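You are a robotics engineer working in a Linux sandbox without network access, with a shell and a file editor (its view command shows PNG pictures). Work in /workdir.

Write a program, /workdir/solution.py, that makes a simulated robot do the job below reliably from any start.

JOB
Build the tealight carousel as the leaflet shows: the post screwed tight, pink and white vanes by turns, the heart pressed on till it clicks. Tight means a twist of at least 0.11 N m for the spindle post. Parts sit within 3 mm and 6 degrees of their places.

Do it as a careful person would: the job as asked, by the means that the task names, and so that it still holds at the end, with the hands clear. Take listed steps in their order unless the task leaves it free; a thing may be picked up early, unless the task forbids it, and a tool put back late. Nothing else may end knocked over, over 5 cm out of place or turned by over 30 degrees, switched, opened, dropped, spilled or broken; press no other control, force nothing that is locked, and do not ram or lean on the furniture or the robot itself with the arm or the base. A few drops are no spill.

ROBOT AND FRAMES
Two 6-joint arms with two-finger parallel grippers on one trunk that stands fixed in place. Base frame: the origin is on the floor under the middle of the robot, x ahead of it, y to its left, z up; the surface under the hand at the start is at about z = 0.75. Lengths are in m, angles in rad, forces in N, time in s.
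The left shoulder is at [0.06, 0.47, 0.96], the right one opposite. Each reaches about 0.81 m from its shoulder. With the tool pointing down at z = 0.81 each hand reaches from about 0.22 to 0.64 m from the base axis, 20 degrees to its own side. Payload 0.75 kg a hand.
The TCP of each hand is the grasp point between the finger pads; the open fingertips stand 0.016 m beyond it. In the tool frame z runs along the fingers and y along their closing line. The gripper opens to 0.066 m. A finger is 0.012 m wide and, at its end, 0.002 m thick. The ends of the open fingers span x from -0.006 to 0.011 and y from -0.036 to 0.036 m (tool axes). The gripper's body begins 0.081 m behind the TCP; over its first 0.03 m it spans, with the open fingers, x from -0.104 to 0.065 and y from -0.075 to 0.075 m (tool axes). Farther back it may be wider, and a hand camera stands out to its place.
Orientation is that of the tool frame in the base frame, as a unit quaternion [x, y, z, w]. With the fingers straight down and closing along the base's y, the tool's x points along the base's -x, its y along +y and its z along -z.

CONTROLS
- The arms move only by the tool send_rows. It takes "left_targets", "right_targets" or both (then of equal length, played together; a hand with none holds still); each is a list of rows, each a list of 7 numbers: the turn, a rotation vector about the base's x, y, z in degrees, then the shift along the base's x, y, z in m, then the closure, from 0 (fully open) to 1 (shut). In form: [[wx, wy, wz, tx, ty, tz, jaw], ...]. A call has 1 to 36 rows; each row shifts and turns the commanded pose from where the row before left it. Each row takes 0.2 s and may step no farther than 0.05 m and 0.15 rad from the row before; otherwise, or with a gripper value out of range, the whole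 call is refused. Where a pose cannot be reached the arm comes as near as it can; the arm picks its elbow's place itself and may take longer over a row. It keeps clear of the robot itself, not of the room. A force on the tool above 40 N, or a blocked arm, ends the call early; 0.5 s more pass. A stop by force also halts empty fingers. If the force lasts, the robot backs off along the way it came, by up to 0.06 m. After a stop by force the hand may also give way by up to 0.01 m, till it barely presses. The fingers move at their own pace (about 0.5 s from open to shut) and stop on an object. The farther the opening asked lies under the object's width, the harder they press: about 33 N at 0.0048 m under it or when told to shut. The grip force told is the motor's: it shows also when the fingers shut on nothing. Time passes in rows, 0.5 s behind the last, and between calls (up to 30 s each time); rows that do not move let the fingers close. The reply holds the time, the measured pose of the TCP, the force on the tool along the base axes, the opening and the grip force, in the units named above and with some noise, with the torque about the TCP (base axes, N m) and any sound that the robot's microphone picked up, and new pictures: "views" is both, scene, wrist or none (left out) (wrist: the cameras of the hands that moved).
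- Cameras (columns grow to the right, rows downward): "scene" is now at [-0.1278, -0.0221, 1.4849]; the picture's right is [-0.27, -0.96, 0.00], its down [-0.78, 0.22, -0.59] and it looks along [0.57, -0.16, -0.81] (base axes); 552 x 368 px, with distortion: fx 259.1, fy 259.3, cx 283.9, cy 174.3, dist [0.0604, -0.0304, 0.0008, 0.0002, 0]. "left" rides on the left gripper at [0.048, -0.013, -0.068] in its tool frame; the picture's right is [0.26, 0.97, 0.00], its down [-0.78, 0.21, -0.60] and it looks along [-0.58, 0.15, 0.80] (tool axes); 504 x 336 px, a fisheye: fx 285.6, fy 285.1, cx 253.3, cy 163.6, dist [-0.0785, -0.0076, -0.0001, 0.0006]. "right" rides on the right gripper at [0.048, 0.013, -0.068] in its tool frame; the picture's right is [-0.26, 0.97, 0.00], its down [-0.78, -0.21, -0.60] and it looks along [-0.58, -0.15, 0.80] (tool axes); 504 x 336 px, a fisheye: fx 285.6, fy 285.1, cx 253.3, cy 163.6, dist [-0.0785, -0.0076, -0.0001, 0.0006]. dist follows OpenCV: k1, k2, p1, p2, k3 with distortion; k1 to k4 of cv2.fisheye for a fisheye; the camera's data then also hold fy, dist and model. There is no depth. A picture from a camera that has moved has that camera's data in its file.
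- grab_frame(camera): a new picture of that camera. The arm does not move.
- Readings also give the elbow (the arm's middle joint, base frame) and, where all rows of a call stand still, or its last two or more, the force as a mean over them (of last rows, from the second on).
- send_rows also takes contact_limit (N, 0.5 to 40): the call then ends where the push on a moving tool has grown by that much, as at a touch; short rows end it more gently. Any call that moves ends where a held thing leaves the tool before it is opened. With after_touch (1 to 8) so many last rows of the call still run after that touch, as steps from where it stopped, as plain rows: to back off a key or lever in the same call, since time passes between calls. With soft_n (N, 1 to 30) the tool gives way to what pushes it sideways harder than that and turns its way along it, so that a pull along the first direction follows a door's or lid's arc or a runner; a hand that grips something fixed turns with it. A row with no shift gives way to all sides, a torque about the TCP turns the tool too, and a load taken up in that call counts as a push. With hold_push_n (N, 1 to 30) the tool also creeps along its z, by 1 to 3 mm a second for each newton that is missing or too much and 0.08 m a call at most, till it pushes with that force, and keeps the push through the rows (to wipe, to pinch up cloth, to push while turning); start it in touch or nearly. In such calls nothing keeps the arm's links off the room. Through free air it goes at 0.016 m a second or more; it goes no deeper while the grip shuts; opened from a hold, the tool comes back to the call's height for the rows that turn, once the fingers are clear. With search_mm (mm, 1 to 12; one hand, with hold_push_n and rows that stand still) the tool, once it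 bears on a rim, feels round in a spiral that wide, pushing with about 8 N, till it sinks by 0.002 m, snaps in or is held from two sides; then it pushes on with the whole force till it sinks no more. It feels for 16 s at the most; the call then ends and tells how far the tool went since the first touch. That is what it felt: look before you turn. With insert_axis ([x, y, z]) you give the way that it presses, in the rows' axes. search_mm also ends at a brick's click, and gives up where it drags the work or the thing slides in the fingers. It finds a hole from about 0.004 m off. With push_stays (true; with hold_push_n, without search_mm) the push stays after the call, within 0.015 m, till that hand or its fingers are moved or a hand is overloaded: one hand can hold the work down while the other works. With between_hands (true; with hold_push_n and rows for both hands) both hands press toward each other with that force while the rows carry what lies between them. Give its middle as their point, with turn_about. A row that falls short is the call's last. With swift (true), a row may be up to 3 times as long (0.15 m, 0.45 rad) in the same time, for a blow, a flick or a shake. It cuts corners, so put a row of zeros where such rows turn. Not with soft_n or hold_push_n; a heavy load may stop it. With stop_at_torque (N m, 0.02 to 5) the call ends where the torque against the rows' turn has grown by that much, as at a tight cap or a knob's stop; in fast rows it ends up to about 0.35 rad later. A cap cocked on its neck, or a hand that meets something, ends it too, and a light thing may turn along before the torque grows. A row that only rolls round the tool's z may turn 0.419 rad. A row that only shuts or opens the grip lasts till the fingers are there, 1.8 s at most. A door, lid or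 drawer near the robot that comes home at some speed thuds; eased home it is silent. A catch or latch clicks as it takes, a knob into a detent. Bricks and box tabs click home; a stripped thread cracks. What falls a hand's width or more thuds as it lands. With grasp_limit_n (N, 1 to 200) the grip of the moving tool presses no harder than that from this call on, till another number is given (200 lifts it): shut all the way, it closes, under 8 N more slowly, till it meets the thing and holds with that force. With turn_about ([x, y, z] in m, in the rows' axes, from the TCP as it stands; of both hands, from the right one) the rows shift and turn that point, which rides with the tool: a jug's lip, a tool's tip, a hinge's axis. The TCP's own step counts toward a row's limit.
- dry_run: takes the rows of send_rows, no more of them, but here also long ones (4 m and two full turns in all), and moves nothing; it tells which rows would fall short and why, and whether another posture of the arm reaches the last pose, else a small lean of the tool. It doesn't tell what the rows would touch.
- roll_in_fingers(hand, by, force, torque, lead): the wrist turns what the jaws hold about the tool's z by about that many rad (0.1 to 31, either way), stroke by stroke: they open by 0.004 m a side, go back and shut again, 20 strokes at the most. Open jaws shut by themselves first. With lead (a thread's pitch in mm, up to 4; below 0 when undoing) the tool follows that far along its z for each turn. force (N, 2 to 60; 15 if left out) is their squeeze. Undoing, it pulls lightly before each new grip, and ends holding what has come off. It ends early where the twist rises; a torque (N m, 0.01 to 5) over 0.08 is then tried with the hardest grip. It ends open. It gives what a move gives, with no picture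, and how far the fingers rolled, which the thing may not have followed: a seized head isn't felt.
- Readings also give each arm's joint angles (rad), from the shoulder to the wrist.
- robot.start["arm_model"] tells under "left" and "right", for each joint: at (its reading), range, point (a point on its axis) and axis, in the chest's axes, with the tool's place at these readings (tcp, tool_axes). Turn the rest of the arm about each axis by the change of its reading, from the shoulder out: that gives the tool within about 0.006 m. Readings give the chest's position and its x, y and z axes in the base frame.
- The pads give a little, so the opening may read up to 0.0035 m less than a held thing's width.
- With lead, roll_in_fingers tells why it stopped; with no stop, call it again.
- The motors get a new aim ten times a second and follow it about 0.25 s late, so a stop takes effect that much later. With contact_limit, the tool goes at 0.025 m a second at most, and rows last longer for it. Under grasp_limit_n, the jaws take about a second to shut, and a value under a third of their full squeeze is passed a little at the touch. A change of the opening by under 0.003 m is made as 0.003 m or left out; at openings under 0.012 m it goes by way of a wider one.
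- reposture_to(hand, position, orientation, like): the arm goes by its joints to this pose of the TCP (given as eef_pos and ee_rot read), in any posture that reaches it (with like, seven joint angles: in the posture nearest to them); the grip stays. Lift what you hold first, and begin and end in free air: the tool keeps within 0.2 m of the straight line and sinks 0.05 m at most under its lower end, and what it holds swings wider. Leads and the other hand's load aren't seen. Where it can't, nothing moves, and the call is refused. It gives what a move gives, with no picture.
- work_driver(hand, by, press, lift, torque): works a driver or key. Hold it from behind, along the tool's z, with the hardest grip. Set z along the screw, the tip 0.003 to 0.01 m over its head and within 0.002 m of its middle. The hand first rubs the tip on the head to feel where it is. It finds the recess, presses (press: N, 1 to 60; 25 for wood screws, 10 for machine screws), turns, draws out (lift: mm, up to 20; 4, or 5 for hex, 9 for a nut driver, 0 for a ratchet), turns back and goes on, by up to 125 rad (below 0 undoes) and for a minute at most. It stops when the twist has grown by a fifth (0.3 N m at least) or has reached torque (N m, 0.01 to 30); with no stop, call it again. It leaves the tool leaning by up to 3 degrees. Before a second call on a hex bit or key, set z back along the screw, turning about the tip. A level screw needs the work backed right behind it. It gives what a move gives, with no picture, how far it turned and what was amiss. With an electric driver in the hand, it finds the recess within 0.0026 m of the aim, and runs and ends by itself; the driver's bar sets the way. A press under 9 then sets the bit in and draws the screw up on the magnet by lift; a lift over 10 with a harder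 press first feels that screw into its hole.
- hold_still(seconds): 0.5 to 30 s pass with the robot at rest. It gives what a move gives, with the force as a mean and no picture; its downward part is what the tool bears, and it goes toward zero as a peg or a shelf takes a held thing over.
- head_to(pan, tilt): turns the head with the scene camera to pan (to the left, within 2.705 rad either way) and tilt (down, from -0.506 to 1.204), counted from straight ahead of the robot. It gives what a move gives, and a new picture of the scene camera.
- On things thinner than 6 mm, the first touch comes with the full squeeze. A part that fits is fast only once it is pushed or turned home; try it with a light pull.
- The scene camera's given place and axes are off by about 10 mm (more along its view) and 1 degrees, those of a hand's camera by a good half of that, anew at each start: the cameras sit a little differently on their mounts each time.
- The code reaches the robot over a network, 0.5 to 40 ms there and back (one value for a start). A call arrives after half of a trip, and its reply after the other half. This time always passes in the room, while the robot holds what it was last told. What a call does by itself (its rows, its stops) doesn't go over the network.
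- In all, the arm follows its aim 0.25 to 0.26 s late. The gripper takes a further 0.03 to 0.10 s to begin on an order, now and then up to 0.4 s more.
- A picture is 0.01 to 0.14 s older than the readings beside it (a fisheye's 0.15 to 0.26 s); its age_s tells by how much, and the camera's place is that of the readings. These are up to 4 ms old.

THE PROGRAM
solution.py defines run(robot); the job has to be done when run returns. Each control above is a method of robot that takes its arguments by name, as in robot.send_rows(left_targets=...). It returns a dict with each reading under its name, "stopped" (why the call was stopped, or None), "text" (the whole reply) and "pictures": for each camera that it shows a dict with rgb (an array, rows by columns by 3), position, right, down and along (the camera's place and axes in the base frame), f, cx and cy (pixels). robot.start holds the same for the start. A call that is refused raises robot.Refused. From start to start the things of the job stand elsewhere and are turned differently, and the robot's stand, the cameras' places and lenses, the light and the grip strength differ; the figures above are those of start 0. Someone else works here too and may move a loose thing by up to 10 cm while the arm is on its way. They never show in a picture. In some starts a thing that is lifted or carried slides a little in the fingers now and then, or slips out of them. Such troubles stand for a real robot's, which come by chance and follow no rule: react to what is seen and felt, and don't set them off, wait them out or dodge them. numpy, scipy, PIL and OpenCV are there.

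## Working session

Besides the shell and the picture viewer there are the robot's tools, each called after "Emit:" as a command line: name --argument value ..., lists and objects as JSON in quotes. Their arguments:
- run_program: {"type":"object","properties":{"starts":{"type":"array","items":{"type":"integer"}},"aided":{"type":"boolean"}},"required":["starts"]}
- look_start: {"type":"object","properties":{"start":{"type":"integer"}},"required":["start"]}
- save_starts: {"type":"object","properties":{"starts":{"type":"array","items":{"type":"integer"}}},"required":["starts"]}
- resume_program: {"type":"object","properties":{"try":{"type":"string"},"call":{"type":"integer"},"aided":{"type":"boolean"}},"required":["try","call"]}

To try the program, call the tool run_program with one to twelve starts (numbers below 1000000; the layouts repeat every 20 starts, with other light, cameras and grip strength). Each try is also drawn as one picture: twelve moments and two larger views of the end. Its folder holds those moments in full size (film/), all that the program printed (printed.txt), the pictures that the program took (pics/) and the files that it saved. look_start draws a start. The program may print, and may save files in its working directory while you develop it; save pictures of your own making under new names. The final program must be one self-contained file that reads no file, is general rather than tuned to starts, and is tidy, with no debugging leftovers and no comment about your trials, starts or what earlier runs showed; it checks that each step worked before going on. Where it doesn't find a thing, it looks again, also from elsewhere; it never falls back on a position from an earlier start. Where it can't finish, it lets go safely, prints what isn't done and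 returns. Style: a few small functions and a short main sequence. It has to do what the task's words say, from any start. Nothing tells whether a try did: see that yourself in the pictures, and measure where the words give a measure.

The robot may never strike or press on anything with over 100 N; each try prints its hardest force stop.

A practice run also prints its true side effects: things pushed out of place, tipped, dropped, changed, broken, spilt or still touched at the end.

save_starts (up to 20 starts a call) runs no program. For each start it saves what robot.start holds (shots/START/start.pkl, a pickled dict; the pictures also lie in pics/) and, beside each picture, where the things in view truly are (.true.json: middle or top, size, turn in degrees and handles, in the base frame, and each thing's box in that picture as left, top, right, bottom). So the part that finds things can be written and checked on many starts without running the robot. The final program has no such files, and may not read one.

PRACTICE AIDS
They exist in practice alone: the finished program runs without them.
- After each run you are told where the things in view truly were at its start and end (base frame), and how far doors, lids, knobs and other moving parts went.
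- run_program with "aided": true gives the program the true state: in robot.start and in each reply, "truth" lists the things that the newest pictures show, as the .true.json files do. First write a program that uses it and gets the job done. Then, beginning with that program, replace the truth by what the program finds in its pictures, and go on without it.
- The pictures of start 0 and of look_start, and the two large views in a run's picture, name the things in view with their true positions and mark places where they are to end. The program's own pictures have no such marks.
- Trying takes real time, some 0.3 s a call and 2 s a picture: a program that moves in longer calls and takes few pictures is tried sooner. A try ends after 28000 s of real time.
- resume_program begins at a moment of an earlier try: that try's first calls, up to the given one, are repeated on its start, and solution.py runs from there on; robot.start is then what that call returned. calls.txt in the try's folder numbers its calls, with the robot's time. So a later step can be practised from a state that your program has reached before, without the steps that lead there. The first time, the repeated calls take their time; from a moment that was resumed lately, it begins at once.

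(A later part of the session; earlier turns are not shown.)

```bash
cd /workdir && ls && wc -l src/*.py
```

```text
d4
dev
final.py
pics
runs
shots
solution.py
src
start0
v
   91 src/a_geometry.py
  154 src/b_shapes.py
  153 src/c_vision.py
  276 src/d_arm.py
  143 src/e_parts.py
  136 src/f_cell.py
   86 src/g_plan.py
  271 src/h_skills.py
  214 src/i_steps.py
  107 src/j_main.py
 1631 total
```

```bash
cd /workdir && cat src/a_geometry.py src/d_arm.py
```

```text
import copy
import itertools
import re
from collections import Counter, namedtuple
from functools import cached_property, lru_cache, partial

import cv2
import numpy as np
from scipy.spatial import ConvexHull
from scipy.spatial.transform import Rotation

MM = 0.001
UP = np.array([0.0, 0.0, 1.0])
RANDOM = np.random.default_rng(1)


class Trouble(Exception):
    """A step did not come off as planned."""


# ---------------------------------------------------------------- poses (4 x 4 matrices, angles in degrees)

def pose(position=(0, 0, 0), rotation=None):
    matrix = np.eye(4)
    matrix[:3, 3] = position
    if rotation is not None:
        matrix[:3, :3] = rotation
    return matrix


def shift(x=0.0, y=0.0, z=0.0):
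    return pose((x, y, z))


def turn(axis, degrees):
    i, j = {"x": (1, 2), "y": (2, 0), "z": (0, 1)}[axis]
    c, s = np.cos(np.radians(degrees)), np.sin(np.radians(degrees))
    matrix = np.eye(4)
    matrix[i, i], matrix[i, j], matrix[j, i], matrix[j, j] = c, -s, s, c
    return matrix


def inverse(a):
    return pose(-a[:3, :3].T @ a[:3, 3], a[:3, :3].T)


def place(a, points):
    """Points moved by a pose, or by each of many poses."""
    return np.asarray(points) @ a[..., :3, :3].swapaxes(-1, -2) + (a[:3, 3] if a.ndim == 2 else a[:, None, :3, 3])


def nudged(a, step):
    """The pose shifted by step[:3] and turned about its own origin by the rotation vector step[3:]."""
    return pose(a[:3, 3] + step[:3], cv2.Rodrigues(np.array(step[3:], float))[0] @ a[:3, :3])


def search(score, guess, doubt, rounds=7, count=200):
    """The pose with the highest score, found by drawing poses ever closer round the best ones so far."""
    mean = np.zeros(6)
    for _ in range(rounds):
        steps, poses = RANDOM.multivariate_normal(mean, doubt, count), np.tile(guess, (count, 1, 1))
        poses[:, :3, :3] = Rotation.from_rotvec(steps[:, 3:]).as_matrix() @ guess[:3, :3]
        poses[:, :3, 3] += steps[:, :3]
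        best = steps[np.argsort(-score(poses))[:count // 8]]
        mean, doubt = best.mean(0), 0.8 * np.cov(best.T) + 0.2 * doubt
    return nudged(guess, mean)


def difference(a, b):
    """The step that nudges b into a."""
    return np.r_[a[:3, 3] - b[:3, 3], Rotation.from_matrix(a[:3, :3] @ b[:3, :3].T).as_rotvec()]


def unit(v):
    return v / np.maximum(np.linalg.norm(v, axis=-1, keepdims=True), 1e-12)


def heading(v):
    return np.degrees(np.arctan2(v[1], v[0]))


def angle(u, v):
    return np.degrees(np.arccos(np.clip(unit(u) @ unit(v), -1, 1)))


def wrap(degrees, period=360.0):
    return (degrees + period / 2) % period - period / 2


def ramp(x, low, high):
    return np.clip((x - low) / (high - low), 0, 1)


# ---------------------------------------------------------------- the arms

SHOULDERS = {"left": np.array([0.06, 0.47, 0.96]), "right": np.array([0.06, -0.47, 0.96])}
UPPER_ARM, FOREARM, HAND = 0.30594, 0.3, 0.1997
SOFTNESS = np.array([0.24, 0.24, 0.24, 1.05, 0.82, 1.05])  # degrees for each N m
WANDER = np.array([0.1, 0.22, 0.36, 0.19, 0.25, 0.19])  # degrees by which the motors' aims stray anew in every long move
OPEN = 0.066
TIP = np.array([3.4, 0.0, 14.9]) * MM


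def aim(azimuth, tilt, roll=0.0):
    """A tool that points down, swung by tilt towards azimuth."""
    return turn("z", azimuth) @ turn("y", 180 - tilt) @ turn("z", roll)


def forward(side, q):
    return (pose(SHOULDERS[side]) @ turn("z", q[0]) @ turn("y", q[1]) @ shift(z=UPPER_ARM) @ turn("y", q[2]) @ shift(z=FOREARM)
            @ turn("z", q[3]) @ turn("y", q[4]) @ turn("z", q[5]) @ shift(z=HAND))


def joints(side, tool):
    """The joint angles for a tool pose, or for each of many."""
    x, y, z = np.moveaxis(tool[..., :3, 3] - HAND * tool[..., :3, 2] - SHOULDERS[side], -1, 0)
    elbow = np.arccos(np.clip((x * x + y * y + z * z - UPPER_ARM ** 2 - FOREARM ** 2) / (2 * UPPER_ARM * FOREARM), -1, 1))
    waist = np.arctan2(y, x)
    lean = np.arctan2(np.hypot(x, y), z) - np.arctan2(FOREARM * np.sin(elbow), UPPER_ARM + FOREARM * np.cos(elbow))
    cw, sw, cp, sp = (f(a)[..., None] for a in (waist, lean + elbow) for f in (np.cos, np.sin))
    ahead, aside, up = cw * tool[..., 0, :3] + sw * tool[..., 1, :3], cw * tool[..., 1, :3] - sw * tool[..., 0, :3], tool[..., 2, :3]
    across, along = cp * ahead - sp * up, sp * ahead + cp * up
    wrist = np.arctan2(aside[..., 2], across[..., 2]), np.arccos(np.clip(along[..., 2], -1, 1)), np.arctan2(along[..., 1], -along[..., 0])
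    return np.degrees(np.stack([waist, lean, elbow, *wrist], -1))


def weight_on(q):
    """Roughly the torque (N m) with which the arm's own weight turns each joint."""
    s = np.sin(np.radians([q[1], q[1] + q[2], q[3], q[4]]))
    c = np.cos(np.radians([q[1], q[1] + q[2], q[3], q[4]]))
    elbow = 2.47 * s[1] + 0.53 * (s[1] * c[3] + c[1] * c[2] * s[3])
    return np.array([0, 4.07 * s[0] + elbow, elbow, -0.53 * s[1] * s[2] * s[3], 0.53 * (s[1] * c[2] * c[3] + c[1] * s[3]), 0])


class Calibration:
    """Where a tool and its camera truly are on the board, given the readings. Learned from every picture.

    The state holds the errors of the shoulder's place, the joints' zeros and their sag, of the camera's mount,
    and what is left over in the present posture.
    """

    LEFT_OVER = np.diag(spread(0.3, 0.06))

    def __init__(self, side, board, mount):
        self.side, self.root, self.mount = side, inverse(board) @ pose(SHOULDERS[side]), mount
        self.state, self.pictures = np.zeros(30), 0
        self.doubt = np.diag(np.r_[np.diag(spread((20, 20, 4), (0.4, 0.4, 2))), np.square([0.1, 1.5, 1.5, 3, 3, 4]),
                                   np.square([0.01, 0.15, 0.22, 0.75, 0.75, 0.01]), np.diag(spread(7, 0.9)), self.LEFT_OVER])

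    def tool(self, q, state=None):
        x = self.state if state is None else state
        arm = pose(-SHOULDERS[self.side]) @ forward(self.side, q + x[6:12] + x[12:18] * weight_on(q))
        return nudged(nudged(self.root, x[:6]) @ arm, x[24:])

    def lens(self, state=None):
        return nudged(self.mount, (self.state if state is None else state)[18:24])

    def rough_joints(self, tools):
        return joints(self.side, pose(SHOULDERS[self.side]) @ inverse(nudged(self.root, self.state[:6])) @ tools) - self.state[6:12]

    def joints(self, tool):
        q = self.rough_joints(nudged(tool, -self.state[24:]))
        return q - self.state[12:18] * weight_on(q - self.state[12:18] * weight_on(q))

    def forget(self, degrees):
        kept = np.r_[np.ones(24), np.full(6, np.exp(-degrees / 40))]
        self.state, self.doubt = self.state * kept, self.doubt * np.outer(kept, kept)
        self.doubt[24:, 24:] += np.diag(self.LEFT_OVER) * (1 - kept[-1] ** 2)

    def loosen(self):
        """Allows for the board having been pushed a little."""
        self.doubt[:6, :6] += spread((3, 3, 0), (0, 0, 0.5))
        self.pictures = min(self.pictures, 2)

    def expected(self, camera):
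        """How the state moves what a camera at camera(state) sees, and the covariance of that."""
        at = camera(self.state)
        slopes = np.array([difference(at @ inverse(camera(self.state + 1e-5 * axis)), np.eye(4)) for axis in np.eye(30)]).T / 1e-5
        return slopes, slopes @ self.doubt @ slopes.T

    def learn(self, view, shape, camera, reaches, at=np.eye(4)):
        """Corrects the state by a known shape; camera(state) is the camera's pose in that shape's frame."""
        view.pose = camera(self.state)
        slopes, expected = self.expected(camera)
        found = fit([view], shape, at, expected, reaches)
        if found.support > 0.3 and found.count > 40:
            gain = self.doubt @ slopes.T @ np.linalg.inv(expected)
            self.state = self.state + gain @ difference(found.pose, np.eye(4))
            self.doubt = self.doubt - gain @ (expected - found.doubt) @ gain.T
        view.pose = camera(self.state)
        return found


def sag(q):
    """How far (degrees) the arm's weight pulls each joint off its command."""
    return weight_on(q) * SOFTNESS


def best_shift(cost):
    """The shift of up to about 2 cm with the least cost, found on ever finer grids."""
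    best = np.zeros(3)
    for size in (2.5 * MM, 0.8 * MM, 0.2 * MM, 0.05 * MM):
        trials = best + size * np.mgrid[-6:7, -6:7, -6:7].reshape(3, -1).T
        best = trials[np.argmin(cost(trials))]
    return best


class Arm:
    """One arm. A joint follows its command only once that has crossed the joint's play, so each move leads by that much."""

    def __init__(self, robot, side, board):
        self.robot, self.side, self.jaw, self.heard = robot, side, 0.0, set()
        self.read(robot.start)
        self.command = forward(side, self.q - sag(self.q))
        self.widths = np.array([0.32, 0.8, 0.6, 0.28, 0.16, 0.36])
        self.stray, self.unsure = np.zeros(6), np.array([np.diag([0.5, 0.2 * width, 0]) ** 2 for width in self.widths])
        self.calibration = Calibration(side, board, inverse(self.reading) @ camera_of(robot.start["pictures"][side]))
        self.shoulder = self.calibration.root[:3, 3]

    def read(self, reply):
        self.reply, self.gap = reply, reply[self.side + "_finger_gap"]
        mirror = 1 if self.side == "right" else -1
        counts = np.degrees(np.delete(reply[self.side + "_joint angles"], 2)) * [mirror, 1, 1, mirror, 1, mirror] + [0, 11.24, -11.15, 0, 0, 0]
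        self.reading = pose(reply[self.side + "_eef_pos"], forward(self.side, counts)[:3, :3])
        self.q = joints(self.side, self.reading)

    @property
    def pose(self):
        return self.calibration.tool(self.q)

    @property
    def eye(self):
        return (self.pose @ self.calibration.lens())[:3, 3]

    @property
    def shape(self):
        return hand_shape(round(self.gap / MM))

    def limbs(self, tool, gap):
        """The hand and the forearm at a tool pose."""
        q = self.calibration.rough_joints(tool) + self.calibration.state[6:12]
        elbow = nudged(self.calibration.root, self.calibration.state[:6]) @ turn("z", q[0]) @ turn("y", q[1]) @ shift(z=UPPER_ARM) @ turn("y", q[2])
        return [(hand_shape(round(gap / MM)), tool), (FOREARM_SHAPE, elbow)]

    def play(self, q):
        return self.widths * [1, 0.2 + weight_on(q)[1] / 6, 1, 1, 1, 1]

    def send(self, commands, **options):
        """Plays commanded poses as rows."""
        start, rows = self.q, []
        for command in commands:
            step = difference(command, self.command)
            count = int(max(np.linalg.norm(step[:3]) / 0.048, np.linalg.norm(step[3:]) / 0.145)) + 1
            rows += [[*np.degrees(step[3:] / count).round(6).tolist(), *(step[:3] / count).tolist(), self.jaw]] * count
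            self.command = command
        for k in range(0, len(rows), 36):
            self.read(self.robot.send_rows(**{self.side + "_targets": rows[k:k + 36]}, **options))
            self.heard |= set(re.findall(r"\w+", str(self.reply.get("heard", ""))))
            if self.reply["stopped"] or "hold_push_n" in options:
                self.resume()
                break
        moved = np.linalg.norm(self.q - start)
        self.unsure[:, 0, 0] += min(moved, 60) / 1200
        self.calibration.forget(moved)
        if self.reply["stopped"] and "hold_push_n" not in options:
            raise Trouble("the %s arm was %s" % (self.side, self.reply["stopped"]))

    def resume(self):
        """Takes over the command from the robot: a stop leaves it at rest, a push leaves it about a centimetre lower."""
        rest = forward(self.side, self.q - sag(self.q))
        self.command = rest if self.reply["stopped"] else pose(rest[:3, 3] - 0.011 * UP, self.command[:3, :3])
        self.stray = np.zeros(6)
        self.unsure[:, 0, 0] += 0.3

    def correct(self, ways, misses):
        """Joints that were pushed show where the command truly stands, how wide their play is and how their aim has strayed."""
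        slopes = np.c_[np.abs(ways), -ways, np.abs(ways)]
        spreads = np.einsum("jab,jb->ja", self.unsure, slopes)
        gains = spreads / ((slopes * spreads).sum(1) + 0.05 ** 2)[:, None]
        self.unsure -= gains[:, :, None] * spreads[:, None]
        self.command = forward(self.side, joints(self.side, self.command) + (gains[:, 0] + gains[:, 2]) * misses)
        self.widths, self.stray = np.maximum(self.widths + gains[:, 1] * misses, 0.1), self.stray + gains[:, 2] * misses

    def swing(self, path, free=True, rest=True):
        """Runs through joint angles and rests in the middle of the play. Only a free move teaches the arm its play."""
        self.command, self.stray = forward(self.side, joints(self.side, self.command) - self.stray), np.zeros(6)
        self.unsure[:, 2], self.unsure[:, :, 2], self.unsure[:, 2, 2] = 0, 0, WANDER ** 2
        last, commands = self.q, []
        for goal in path:
            stride = difference(forward(self.side, goal), forward(self.side, last))
            count = int(max(np.linalg.norm(stride[:3]) / 0.035, np.linalg.norm(stride[3:]) / 0.12, np.abs(goal - last).max() / 12)) + 1
            ways = np.sign(goal - last) * (np.abs(goal - last) > 0.12)
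            commands += [q - sag(q) + ways * self.play(q) for q in np.linspace(last, goal, count + 1)[1:]]
            last = goal
        commands += ([commands[-1]] * 2 + [last - sag(last)]) * rest
        self.send([forward(self.side, q) for q in commands])
        if free:
            self.correct(ways, self.q - last)

    def line(self, goal, free=True, pace=0.008):
        """Takes the tool along a straight line."""
        start = self.pose
        step = difference(goal, start)
        count = int(max(np.linalg.norm(step[:3]) / pace, np.linalg.norm(step[3:]) / 0.06)) + 1
        self.swing([self.calibration.joints(nudged(start, step * k / count)) for k in range(1, count + 1)], free)

    def slide(self, offset, point=TIP, free=True, pace=0.003):
        """Shifts a point of the tool by a few mm. The command does not turn, which keeps the motors' aim steadier."""
        q, command, commands, play = self.q, self.command, [], self.play(self.q)
        start = place(self.calibration.tool(q), point)
        count = int(np.linalg.norm(offset) / pace) + 1
        for k in range(1, count + 1):
            here = place(self.calibration.tool(q), point)
            lever = self.lever(q, point)
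            slack = joints(self.side, command) + sag(q) - q
            rates = np.array([joints(self.side, pose(MM * axis) @ command) + sag(q) - q - slack for axis in np.eye(3)]) / MM

            def moves(shifts):
                pull = slack + shifts @ rates
                return pull - np.clip(pull, -play, play)

            def tension(shifts):
                return (((slack + shifts @ rates) / play) ** 4).sum(-1)

            wanted = start + np.multiply(offset, k / count) - here
            step = best_shift(lambda s: ((moves(s) @ lever - wanted) ** 2).sum(-1) / MM ** 2 + 0.02 * (moves(s) ** 2).sum(-1) + 1e-4 * tension(s))
            command, moved = pose(step) @ command, moves(step)
            q, slack = q + moved, slack + step @ rates - moved
            commands.append(command)
        ways, before = np.sign(moved) * (np.abs(moved) > 0.005), self.q
        self.send(commands + [command] * 2 + [pose(best_shift(tension)) @ command])
        self.unsure[:, 2, 2] += (0.4 * WANDER) ** 2
        if free:
            self.correct(np.where(np.abs(self.q - q) > 0.12, np.sign(self.q - before), ways), self.q - q)

    def trim(self, goal, point, within, tries=6):
        """Brings a point of the tool to within so many mm (level, upright) of where the goal pose has it."""
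        for _ in range(tries):
            miss = place(goal, point) - place(self.pose, point)
            note("      trim", miss * 1000, np.array(self.reply[self.side + "_ft_force"]))  # dev
            if np.hypot(*miss[:2]) < within[0] * MM and abs(miss[2]) < within[1] * MM:
                return True
            self.slide(miss, point) if np.linalg.norm(miss) < 5 * MM else self.line(goal)
        return False

    def lever(self, q, point):
        """How far each joint moves a point of the tool for each degree."""
        here = place(self.calibration.tool(q), point)
        return np.array([place(self.calibration.tool(q + axis / 100), point) - here for axis in np.eye(6)]) * 100

    def press(self, q, point, newtons):
        """Presses straight down with a point of the tool, by leading each joint as far as its share of the load bends it."""
        torques = np.degrees(self.lever(q, point) @ -UP) * newtons
        self.send([forward(self.side, q - sag(q) + SOFTNESS * torques + np.tanh(3 * torques) * self.play(q))] * 3)

    def feel(self, point):
        """Bears down on a rim and feels round for the hole."""
        self.press(self.q, point, 2)
        self.send([self.command] * 3, hold_push_n=3, insert_axis=[0, 0, -1], search_mm=3)
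        note("    feel", said(self)[:2], np.array(self.reply[self.side + "_ft_force"]))  # dev

    def grip(self, gap, force=200):
        self.jaw = float(np.clip(1 - gap / OPEN, 0, 1))
        for _ in range(3):
            self.send([self.command], grasp_limit_n=force)
            if gap or self.reply[self.side + "_gripper_force"] > 0.6 * min(force, 20):
                break
```

```bash
cd /workdir && cat src/f_cell.py src/g_plan.py
```

```text
# ---------------------------------------------------------------- the work cell (frame: the board's top under the plinth's middle)

def strain(q):
    """How awkward a posture is; infinite where the arm cannot work in it."""
    _, lean, elbow, twist, pitch, roll = np.moveaxis(q, -1, 0)
    works = (lean < 78) & (elbow > 25) & (elbow < 150) & (np.abs(twist) < 125) & (pitch > 13) & (pitch < 120) & (np.abs(roll) < 162)
    return np.where(works, 3 * ramp(-elbow, -50, -25) ** 2 + 3 * ramp(-pitch, -30, -13) ** 2 + (twist / 90) ** 2 + (roll / 160) ** 4, np.inf)


def viewpoint(target, rotation, distance):
    """The tool pose from which the hand's camera sees the target just beyond the fingertips."""
    return pose(target) @ rotation @ shift(*-(np.array([0.048, 0, -0.068]) + distance * unit(np.array([-0.42, 0, 0.9]))))


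def find_board(view, guess, doubt):
    """The pose near guess that puts the teal board and the gap of its plinth where the picture has them."""
    grid = np.mgrid[-232:193:14, -420:421:14].reshape(2, -1).T
    radius = np.linalg.norm(grid, axis=1)
    spots = np.c_[grid, 12.0 * (radius < 84)] * MM
    weights = np.where((np.abs(grid - [-20, 0]) < [170, 380]).all(1) & (radius > 84), 1.0, -1.0) * np.where(np.abs(radius - 84) < 30, 3, 1)
    return search(lambda poses: view.evidence("teal", place(poses, spots)) @ weights, guess, doubt, 8, 300)


class Cell:
    """The two arms and what is known of the things on the board."""

    def __init__(self, robot):
        self.robot, self.plinth, self.parts = robot, Part(KINDS["plinth"], np.eye(4)), []
        self.mishaps, self.last_hold = Counter(), None
        picture = robot.head_to(pan=0.0, tilt=0.9)["pictures"]["scene"]
        view = View(picture, camera_of(picture))
        self.board = board = find_board(view, shift(0.5, 0, 0.759), spread((70, 100, 0.1), (0.01, 0.01, 8)))
        self.arms = {side: Arm(robot, side, board) for side in SHOULDERS}

    def other(self, arm):
        return self.arms["left" if arm.side == "right" else "right"]

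    def loose(self, *names):
        return [part for part in self.parts if part.kind.name in names and not part.fitted]

    def fitted(self, *names):
        return [part for part in self.parts if part.kind.name in names and part.fitted]

    def room_for(self, shape, at, enough, ignoring=()):
        things = [(FIXTURES, np.eye(4))] + [(p.shape, p.pose) for p in self.parts if p not in ignoring and not p.held]
        for thing in things:
            enough = clearance(shape, at, *thing, enough)
        return enough

    def bulk(self, arm, tool):
        """The forearm, the hand and its load at a tool pose."""
        return arm.limbs(tool, arm.gap) + [(p.shape, tool @ p.at) for p in self.parts if p.on is arm]

    def leeway(self, arm, tool, enough):
        """How far the hand and its load keep from everything at a tool pose; the other hand counts as wider than it is."""
        other = self.other(arm)
        for load in self.bulk(arm, tool):
            enough = self.room_for(*load, enough)
            for thing in self.bulk(other, other.pose):
                enough = clearance(*load, *thing, enough + 0.025) - 0.025
        return enough

    def travel(self, arm, goal):
        """Takes the hand to a pose in free air: straight through the joint angles or by way of higher places."""
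        def above(tool, height):
            inward = unit((arm.shoulder - tool[:3, 3]) * [1, 1, 0])
            options = [arm.calibration.joints(pose(height * UP + k * inward) @ tool) for k in (0, 0.02, 0.05, 0.1)]
            return next((q for q in options if q[2] > 25), options[-1])

        def passable(path, margin):
            return all(self.leeway(arm, arm.calibration.tool(q), margin + MM) >= margin for start, end in zip(path, path[1:])
                       for q in np.linspace(start, end, int(np.abs(end - start).max() / 2.5) + 2)[1:])

        ends = min(self.leeway(arm, tool, 0.02) for tool in (arm.pose, goal))
        heights = sorted(itertools.product((0, 0.04, 0.09, 0.16, 0.24), repeat=2), key=sum)
        for margin, (first, last) in itertools.product((ends - 3 * MM, min(ends - 3 * MM, 6 * MM)), heights):
            path = [arm.q] + [above(tool, h) for tool, h in ((arm.pose, first), (goal, last)) if h] + [arm.calibration.joints(goal)]
            if passable(path, margin):
                return arm.swing(path[1:])
        raise Trouble("the %s arm finds no free way" % arm.side)

    def park(self, arm):
        sign = np.sign(arm.shoulder[1])
        aside = pose(arm.shoulder * [1, 1, 0] + [0.26, -0.02 * sign, 0.25]) @ aim(-5 * sign, 0)
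        if np.linalg.norm(difference(aside, arm.pose)[:3]) > 0.03:
            self.travel(arm, aside)

    def look(self, *arms):
        """Takes a picture with each of these hands and tunes their calibration by it."""
        reply = self.robot.send_rows(views="wrist", **{arm.side + "_targets": [[0.0] * 6 + [arm.jaw]] for arm in arms})
        for arm in self.arms.values():
            arm.read(reply)
        return [self.register(arm, reply["pictures"][arm.side]) for arm in arms]

    def register(self, arm, picture):
        view, known = View(picture, np.eye(4)), arm.calibration
        if known.pictures < 6 and arm.gap > 0.06:
            known.learn(view, arm.shape, known.lens, (5, 3, 2) if known.pictures else (30, 20, 12, 8, 5, 3, 2))

        def camera(state):
            return known.tool(arm.q, state) @ known.lens(state)

        view.pose = camera(known.state)
        view.screens = [(a.shape, a.pose) for a in self.arms.values()] + [(p.shape, p.pose) for p in self.parts]
        if not known.pictures:
            doubt = known.doubt
            known.learn(view, KIT, camera, (12, 8, 5, 3, 2), find_board(view, np.eye(4), 3 * known.expected(camera)[1]))
            known.doubt = doubt
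        found = known.learn(view, BOARD if self.parts else KIT, camera, (16, 12, 8, 5, 3, 2) if known.pictures < 4 else (5, 3, 2))
        view.found = found  # dev
        note("       reg", arm.side, "%.2f" % found.support, found.count, difference(found.pose, np.eye(4))[:3] * 1000)  # dev
        view.screens = [(a.shape, a.pose) for a in self.arms.values()]
        known.pictures += found.support > 0.3
        return view

    def survey(self, variety):
        """Pictures of the whole board, beginning with the plinth from several sides. With variety they are taken from other places."""
        views = []
        for arm in self.arms.values():
            self.park(self.other(arm))
            arm.grip(OPEN)
            sign, towards = np.sign(arm.shoulder[1]), heading(-arm.shoulder)
            stations = [(0, 0, towards, 18, 0, 0.27), (0, 0, towards, 25, 60, 0.25), (0, 0, towards + 25 * sign, 20, -60, 0.25),
                        (-140, 90, towards / 2, -8, 0, 0.27), (-130, 280, 0, -10, 0, 0.27), (-30, 340, -50 * sign, -15, 0, 0.27),
                        (40, 310, 0, -5, 0, 0.27), (-10, 180, towards, -5, 0, 0.27), (70, 110, towards, 12, 0, 0.28)]
            for x, y, azimuth, tilt, roll, distance in stations + variety * RANDOM.normal(0, [45, 45, 20, 6, 20, 0], (len(stations), 6)):
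                options = [viewpoint([x * MM, sign * y * MM, 0], aim(azimuth, tilt + more, roll), distance + farther)
                           for farther in (0, 0.04, 0.08) for more in (0, 6, 12, 20)]
                for tool in options:
                    if strain(arm.calibration.joints(tool)) < 3 and self.leeway(arm, tool, 0.021) > 0.02:
                        self.travel(arm, tool)
                        views += self.look(arm)
                        break
        return views


# ---------------------------------------------------------------- choosing grasps

Carry = namedtuple("Carry", "arm grasp gap roll to final")
VANE_NAMES = ("pink vane", "white vane")
LAST_PARTS = (*VANE_NAMES, "heart")


def rolled(degrees):
    """A vane turns like this about its bar when fingers shut on it askew, or let it go short of its rest."""
    return shift(z=6.3 * MM) @ turn("x", degrees) @ shift(z=-6.3 * MM)


def on_plinth(cell, part):
    return np.linalg.norm((part.middle - cell.plinth.middle)[:2]) < 84 * MM and part.middle[2] > 18 * MM


def resting_places(cell, part):
    """Poses on free spots of the board in which the part could be put down for a new grasp."""
    shape = part.shape
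    things = np.concatenate([BOARD.points[BOARD.points[:, 2] > MM]] + [place(p.pose, p.shape.points) for p in cell.parts if p is not part])
    spots = [spot for spot in itertools.product(np.arange(-0.13, 0.111, 0.04), np.arange(-0.32, 0.321, 0.04))
             if np.linalg.norm(spot - cell.plinth.pose[:2, 3]) > 0.15 and np.linalg.norm(things[:, :2] - spot, axis=1).min() > shape.radius + 0.006]
    poses = [grounded(shape, yaw @ rest @ pose(-shape.middle)) for rest in part.kind.rests for yaw in about(0, 20)]
    return [shift(*spot) @ at for spot in spots for at in poses]


def hold_costs(poses, arm, grasp, gap, floor):
    """How awkward the grasp is with the part in each of the poses."""
    tools, costs = poses @ grasp.tool, np.full(len(poses), np.inf)
    fair = np.flatnonzero(tools[:, 2, 2] < -0.45)
    fair = fair[(tools[fair, 2, :3] @ hand_shape(round(gap / MM)).corners.T).min(1) + tools[fair, 2, 3] > floor[fair]]
    costs[fair] = strain(arm.calibration.rough_joints(tools[fair]))
    return costs


def graspable(cell, part, at, arm, grasp, gap, margin, rotor=False):
    """Whether the open hand can come in and out with the part lying at a pose; if asked, also past the finished rotor."""
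    limbs = (limb for back in (0, 0.012, 0.03, 0.05) for limb in arm.limbs(at @ grasp.tool @ shift(z=-back), gap))
    return all(cell.room_for(*limb, 2 * margin, [part]) >= margin
               and not (rotor and clearance(*limb, CAROUSEL, cell.plinth.pose, 2 * margin) < margin) for limb in limbs)


def plan(cell, part, goals, fitting=True):
    """The first carry on the easiest way to one of the goals, where need be by putting the part down and grasping it anew."""
    rotor = fitting and part.kind.name in LAST_PARTS and not on_plinth(cell, part)
    holds, rolls, places = list(itertools.product(cell.arms.values(), part.kind.grasps)), part.kind.rolls, resting_places(cell, part)
    for stops, spare, margin in (([], 11 * MM, 4 * MM), (places, 11 * MM, 4 * MM), (places, 7 * MM, MM)):
        poses = np.array([part.pose, *goals, *stops])
        final = np.isin(np.arange(len(poses)), np.arange(len(goals)) + 1)
        gaps = [min(grasp.width + spare, OPEN) for _, grasp in holds]
        floor = np.where(np.arange(len(poses)), margin - 1.8 * MM, -9 * MM)
        costs = np.dstack([np.transpose([hold_costs(poses @ rolled(roll), *hold, gap, floor) for hold, gap in zip(holds, gaps)])
                           + (roll / 14) ** 2 for roll in rolls])
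        costs += np.array([[2 * cell.mishaps[arm, id(grasp)]] for arm, grasp in holds])
        costs[final | (poses[:, 2, 2] > 0.97), :, 1:] = np.inf
        costs[:, [abs(grasp.tool[0, 1]) > 0.9 for _, grasp in holds], 1:] = np.inf
        costs[np.ix_(final, [fitting and not grasp.fits for _, grasp in holds])] = np.inf
        best, checked = costs.min(2), set()
        while route := [(p, h, costs[p, h].argmin()) for p, h in easiest(best, final)]:
            for p, h, r in route:
                if (p, h, r) not in checked and not (final[p] and fitting):
                    checked.add((p, h, r))
                    if not graspable(cell, part, poses[p] @ rolled(rolls[r]), *holds[h], gaps[h], margin, rotor):
                        costs[p, h, r] = np.inf
                        best[p, h] = costs[p, h].min()
                        break
            else:
                (_, h, first), (p, _, second) = route[:2]
                return Carry(*holds[h], gaps[h], rolled(rolls[first]), poses[p] @ rolled(rolls[second]), final[p])
    return None


def easiest(costs, final, carries=4):
    """The cheapest chain of (pose, hold) pairs that leads from the first pose to a final one."""
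    ahead = [np.where(final, 0.0, np.inf)]
    for _ in range(carries):
        ahead.append(np.minimum(ahead[0], (costs + (costs + ahead[-1][:, None]).min(0)).min(1) + 4))
    p, route = 0, []
    while np.isfinite(ahead.pop()[p]) and not final[p]:
        totals = costs[p] + costs + ahead[-1][:, None]
        to, h = np.unravel_index(np.argmin(totals), totals.shape)
        route += [(p, h), (to, h)]
        p = to
    return route
```

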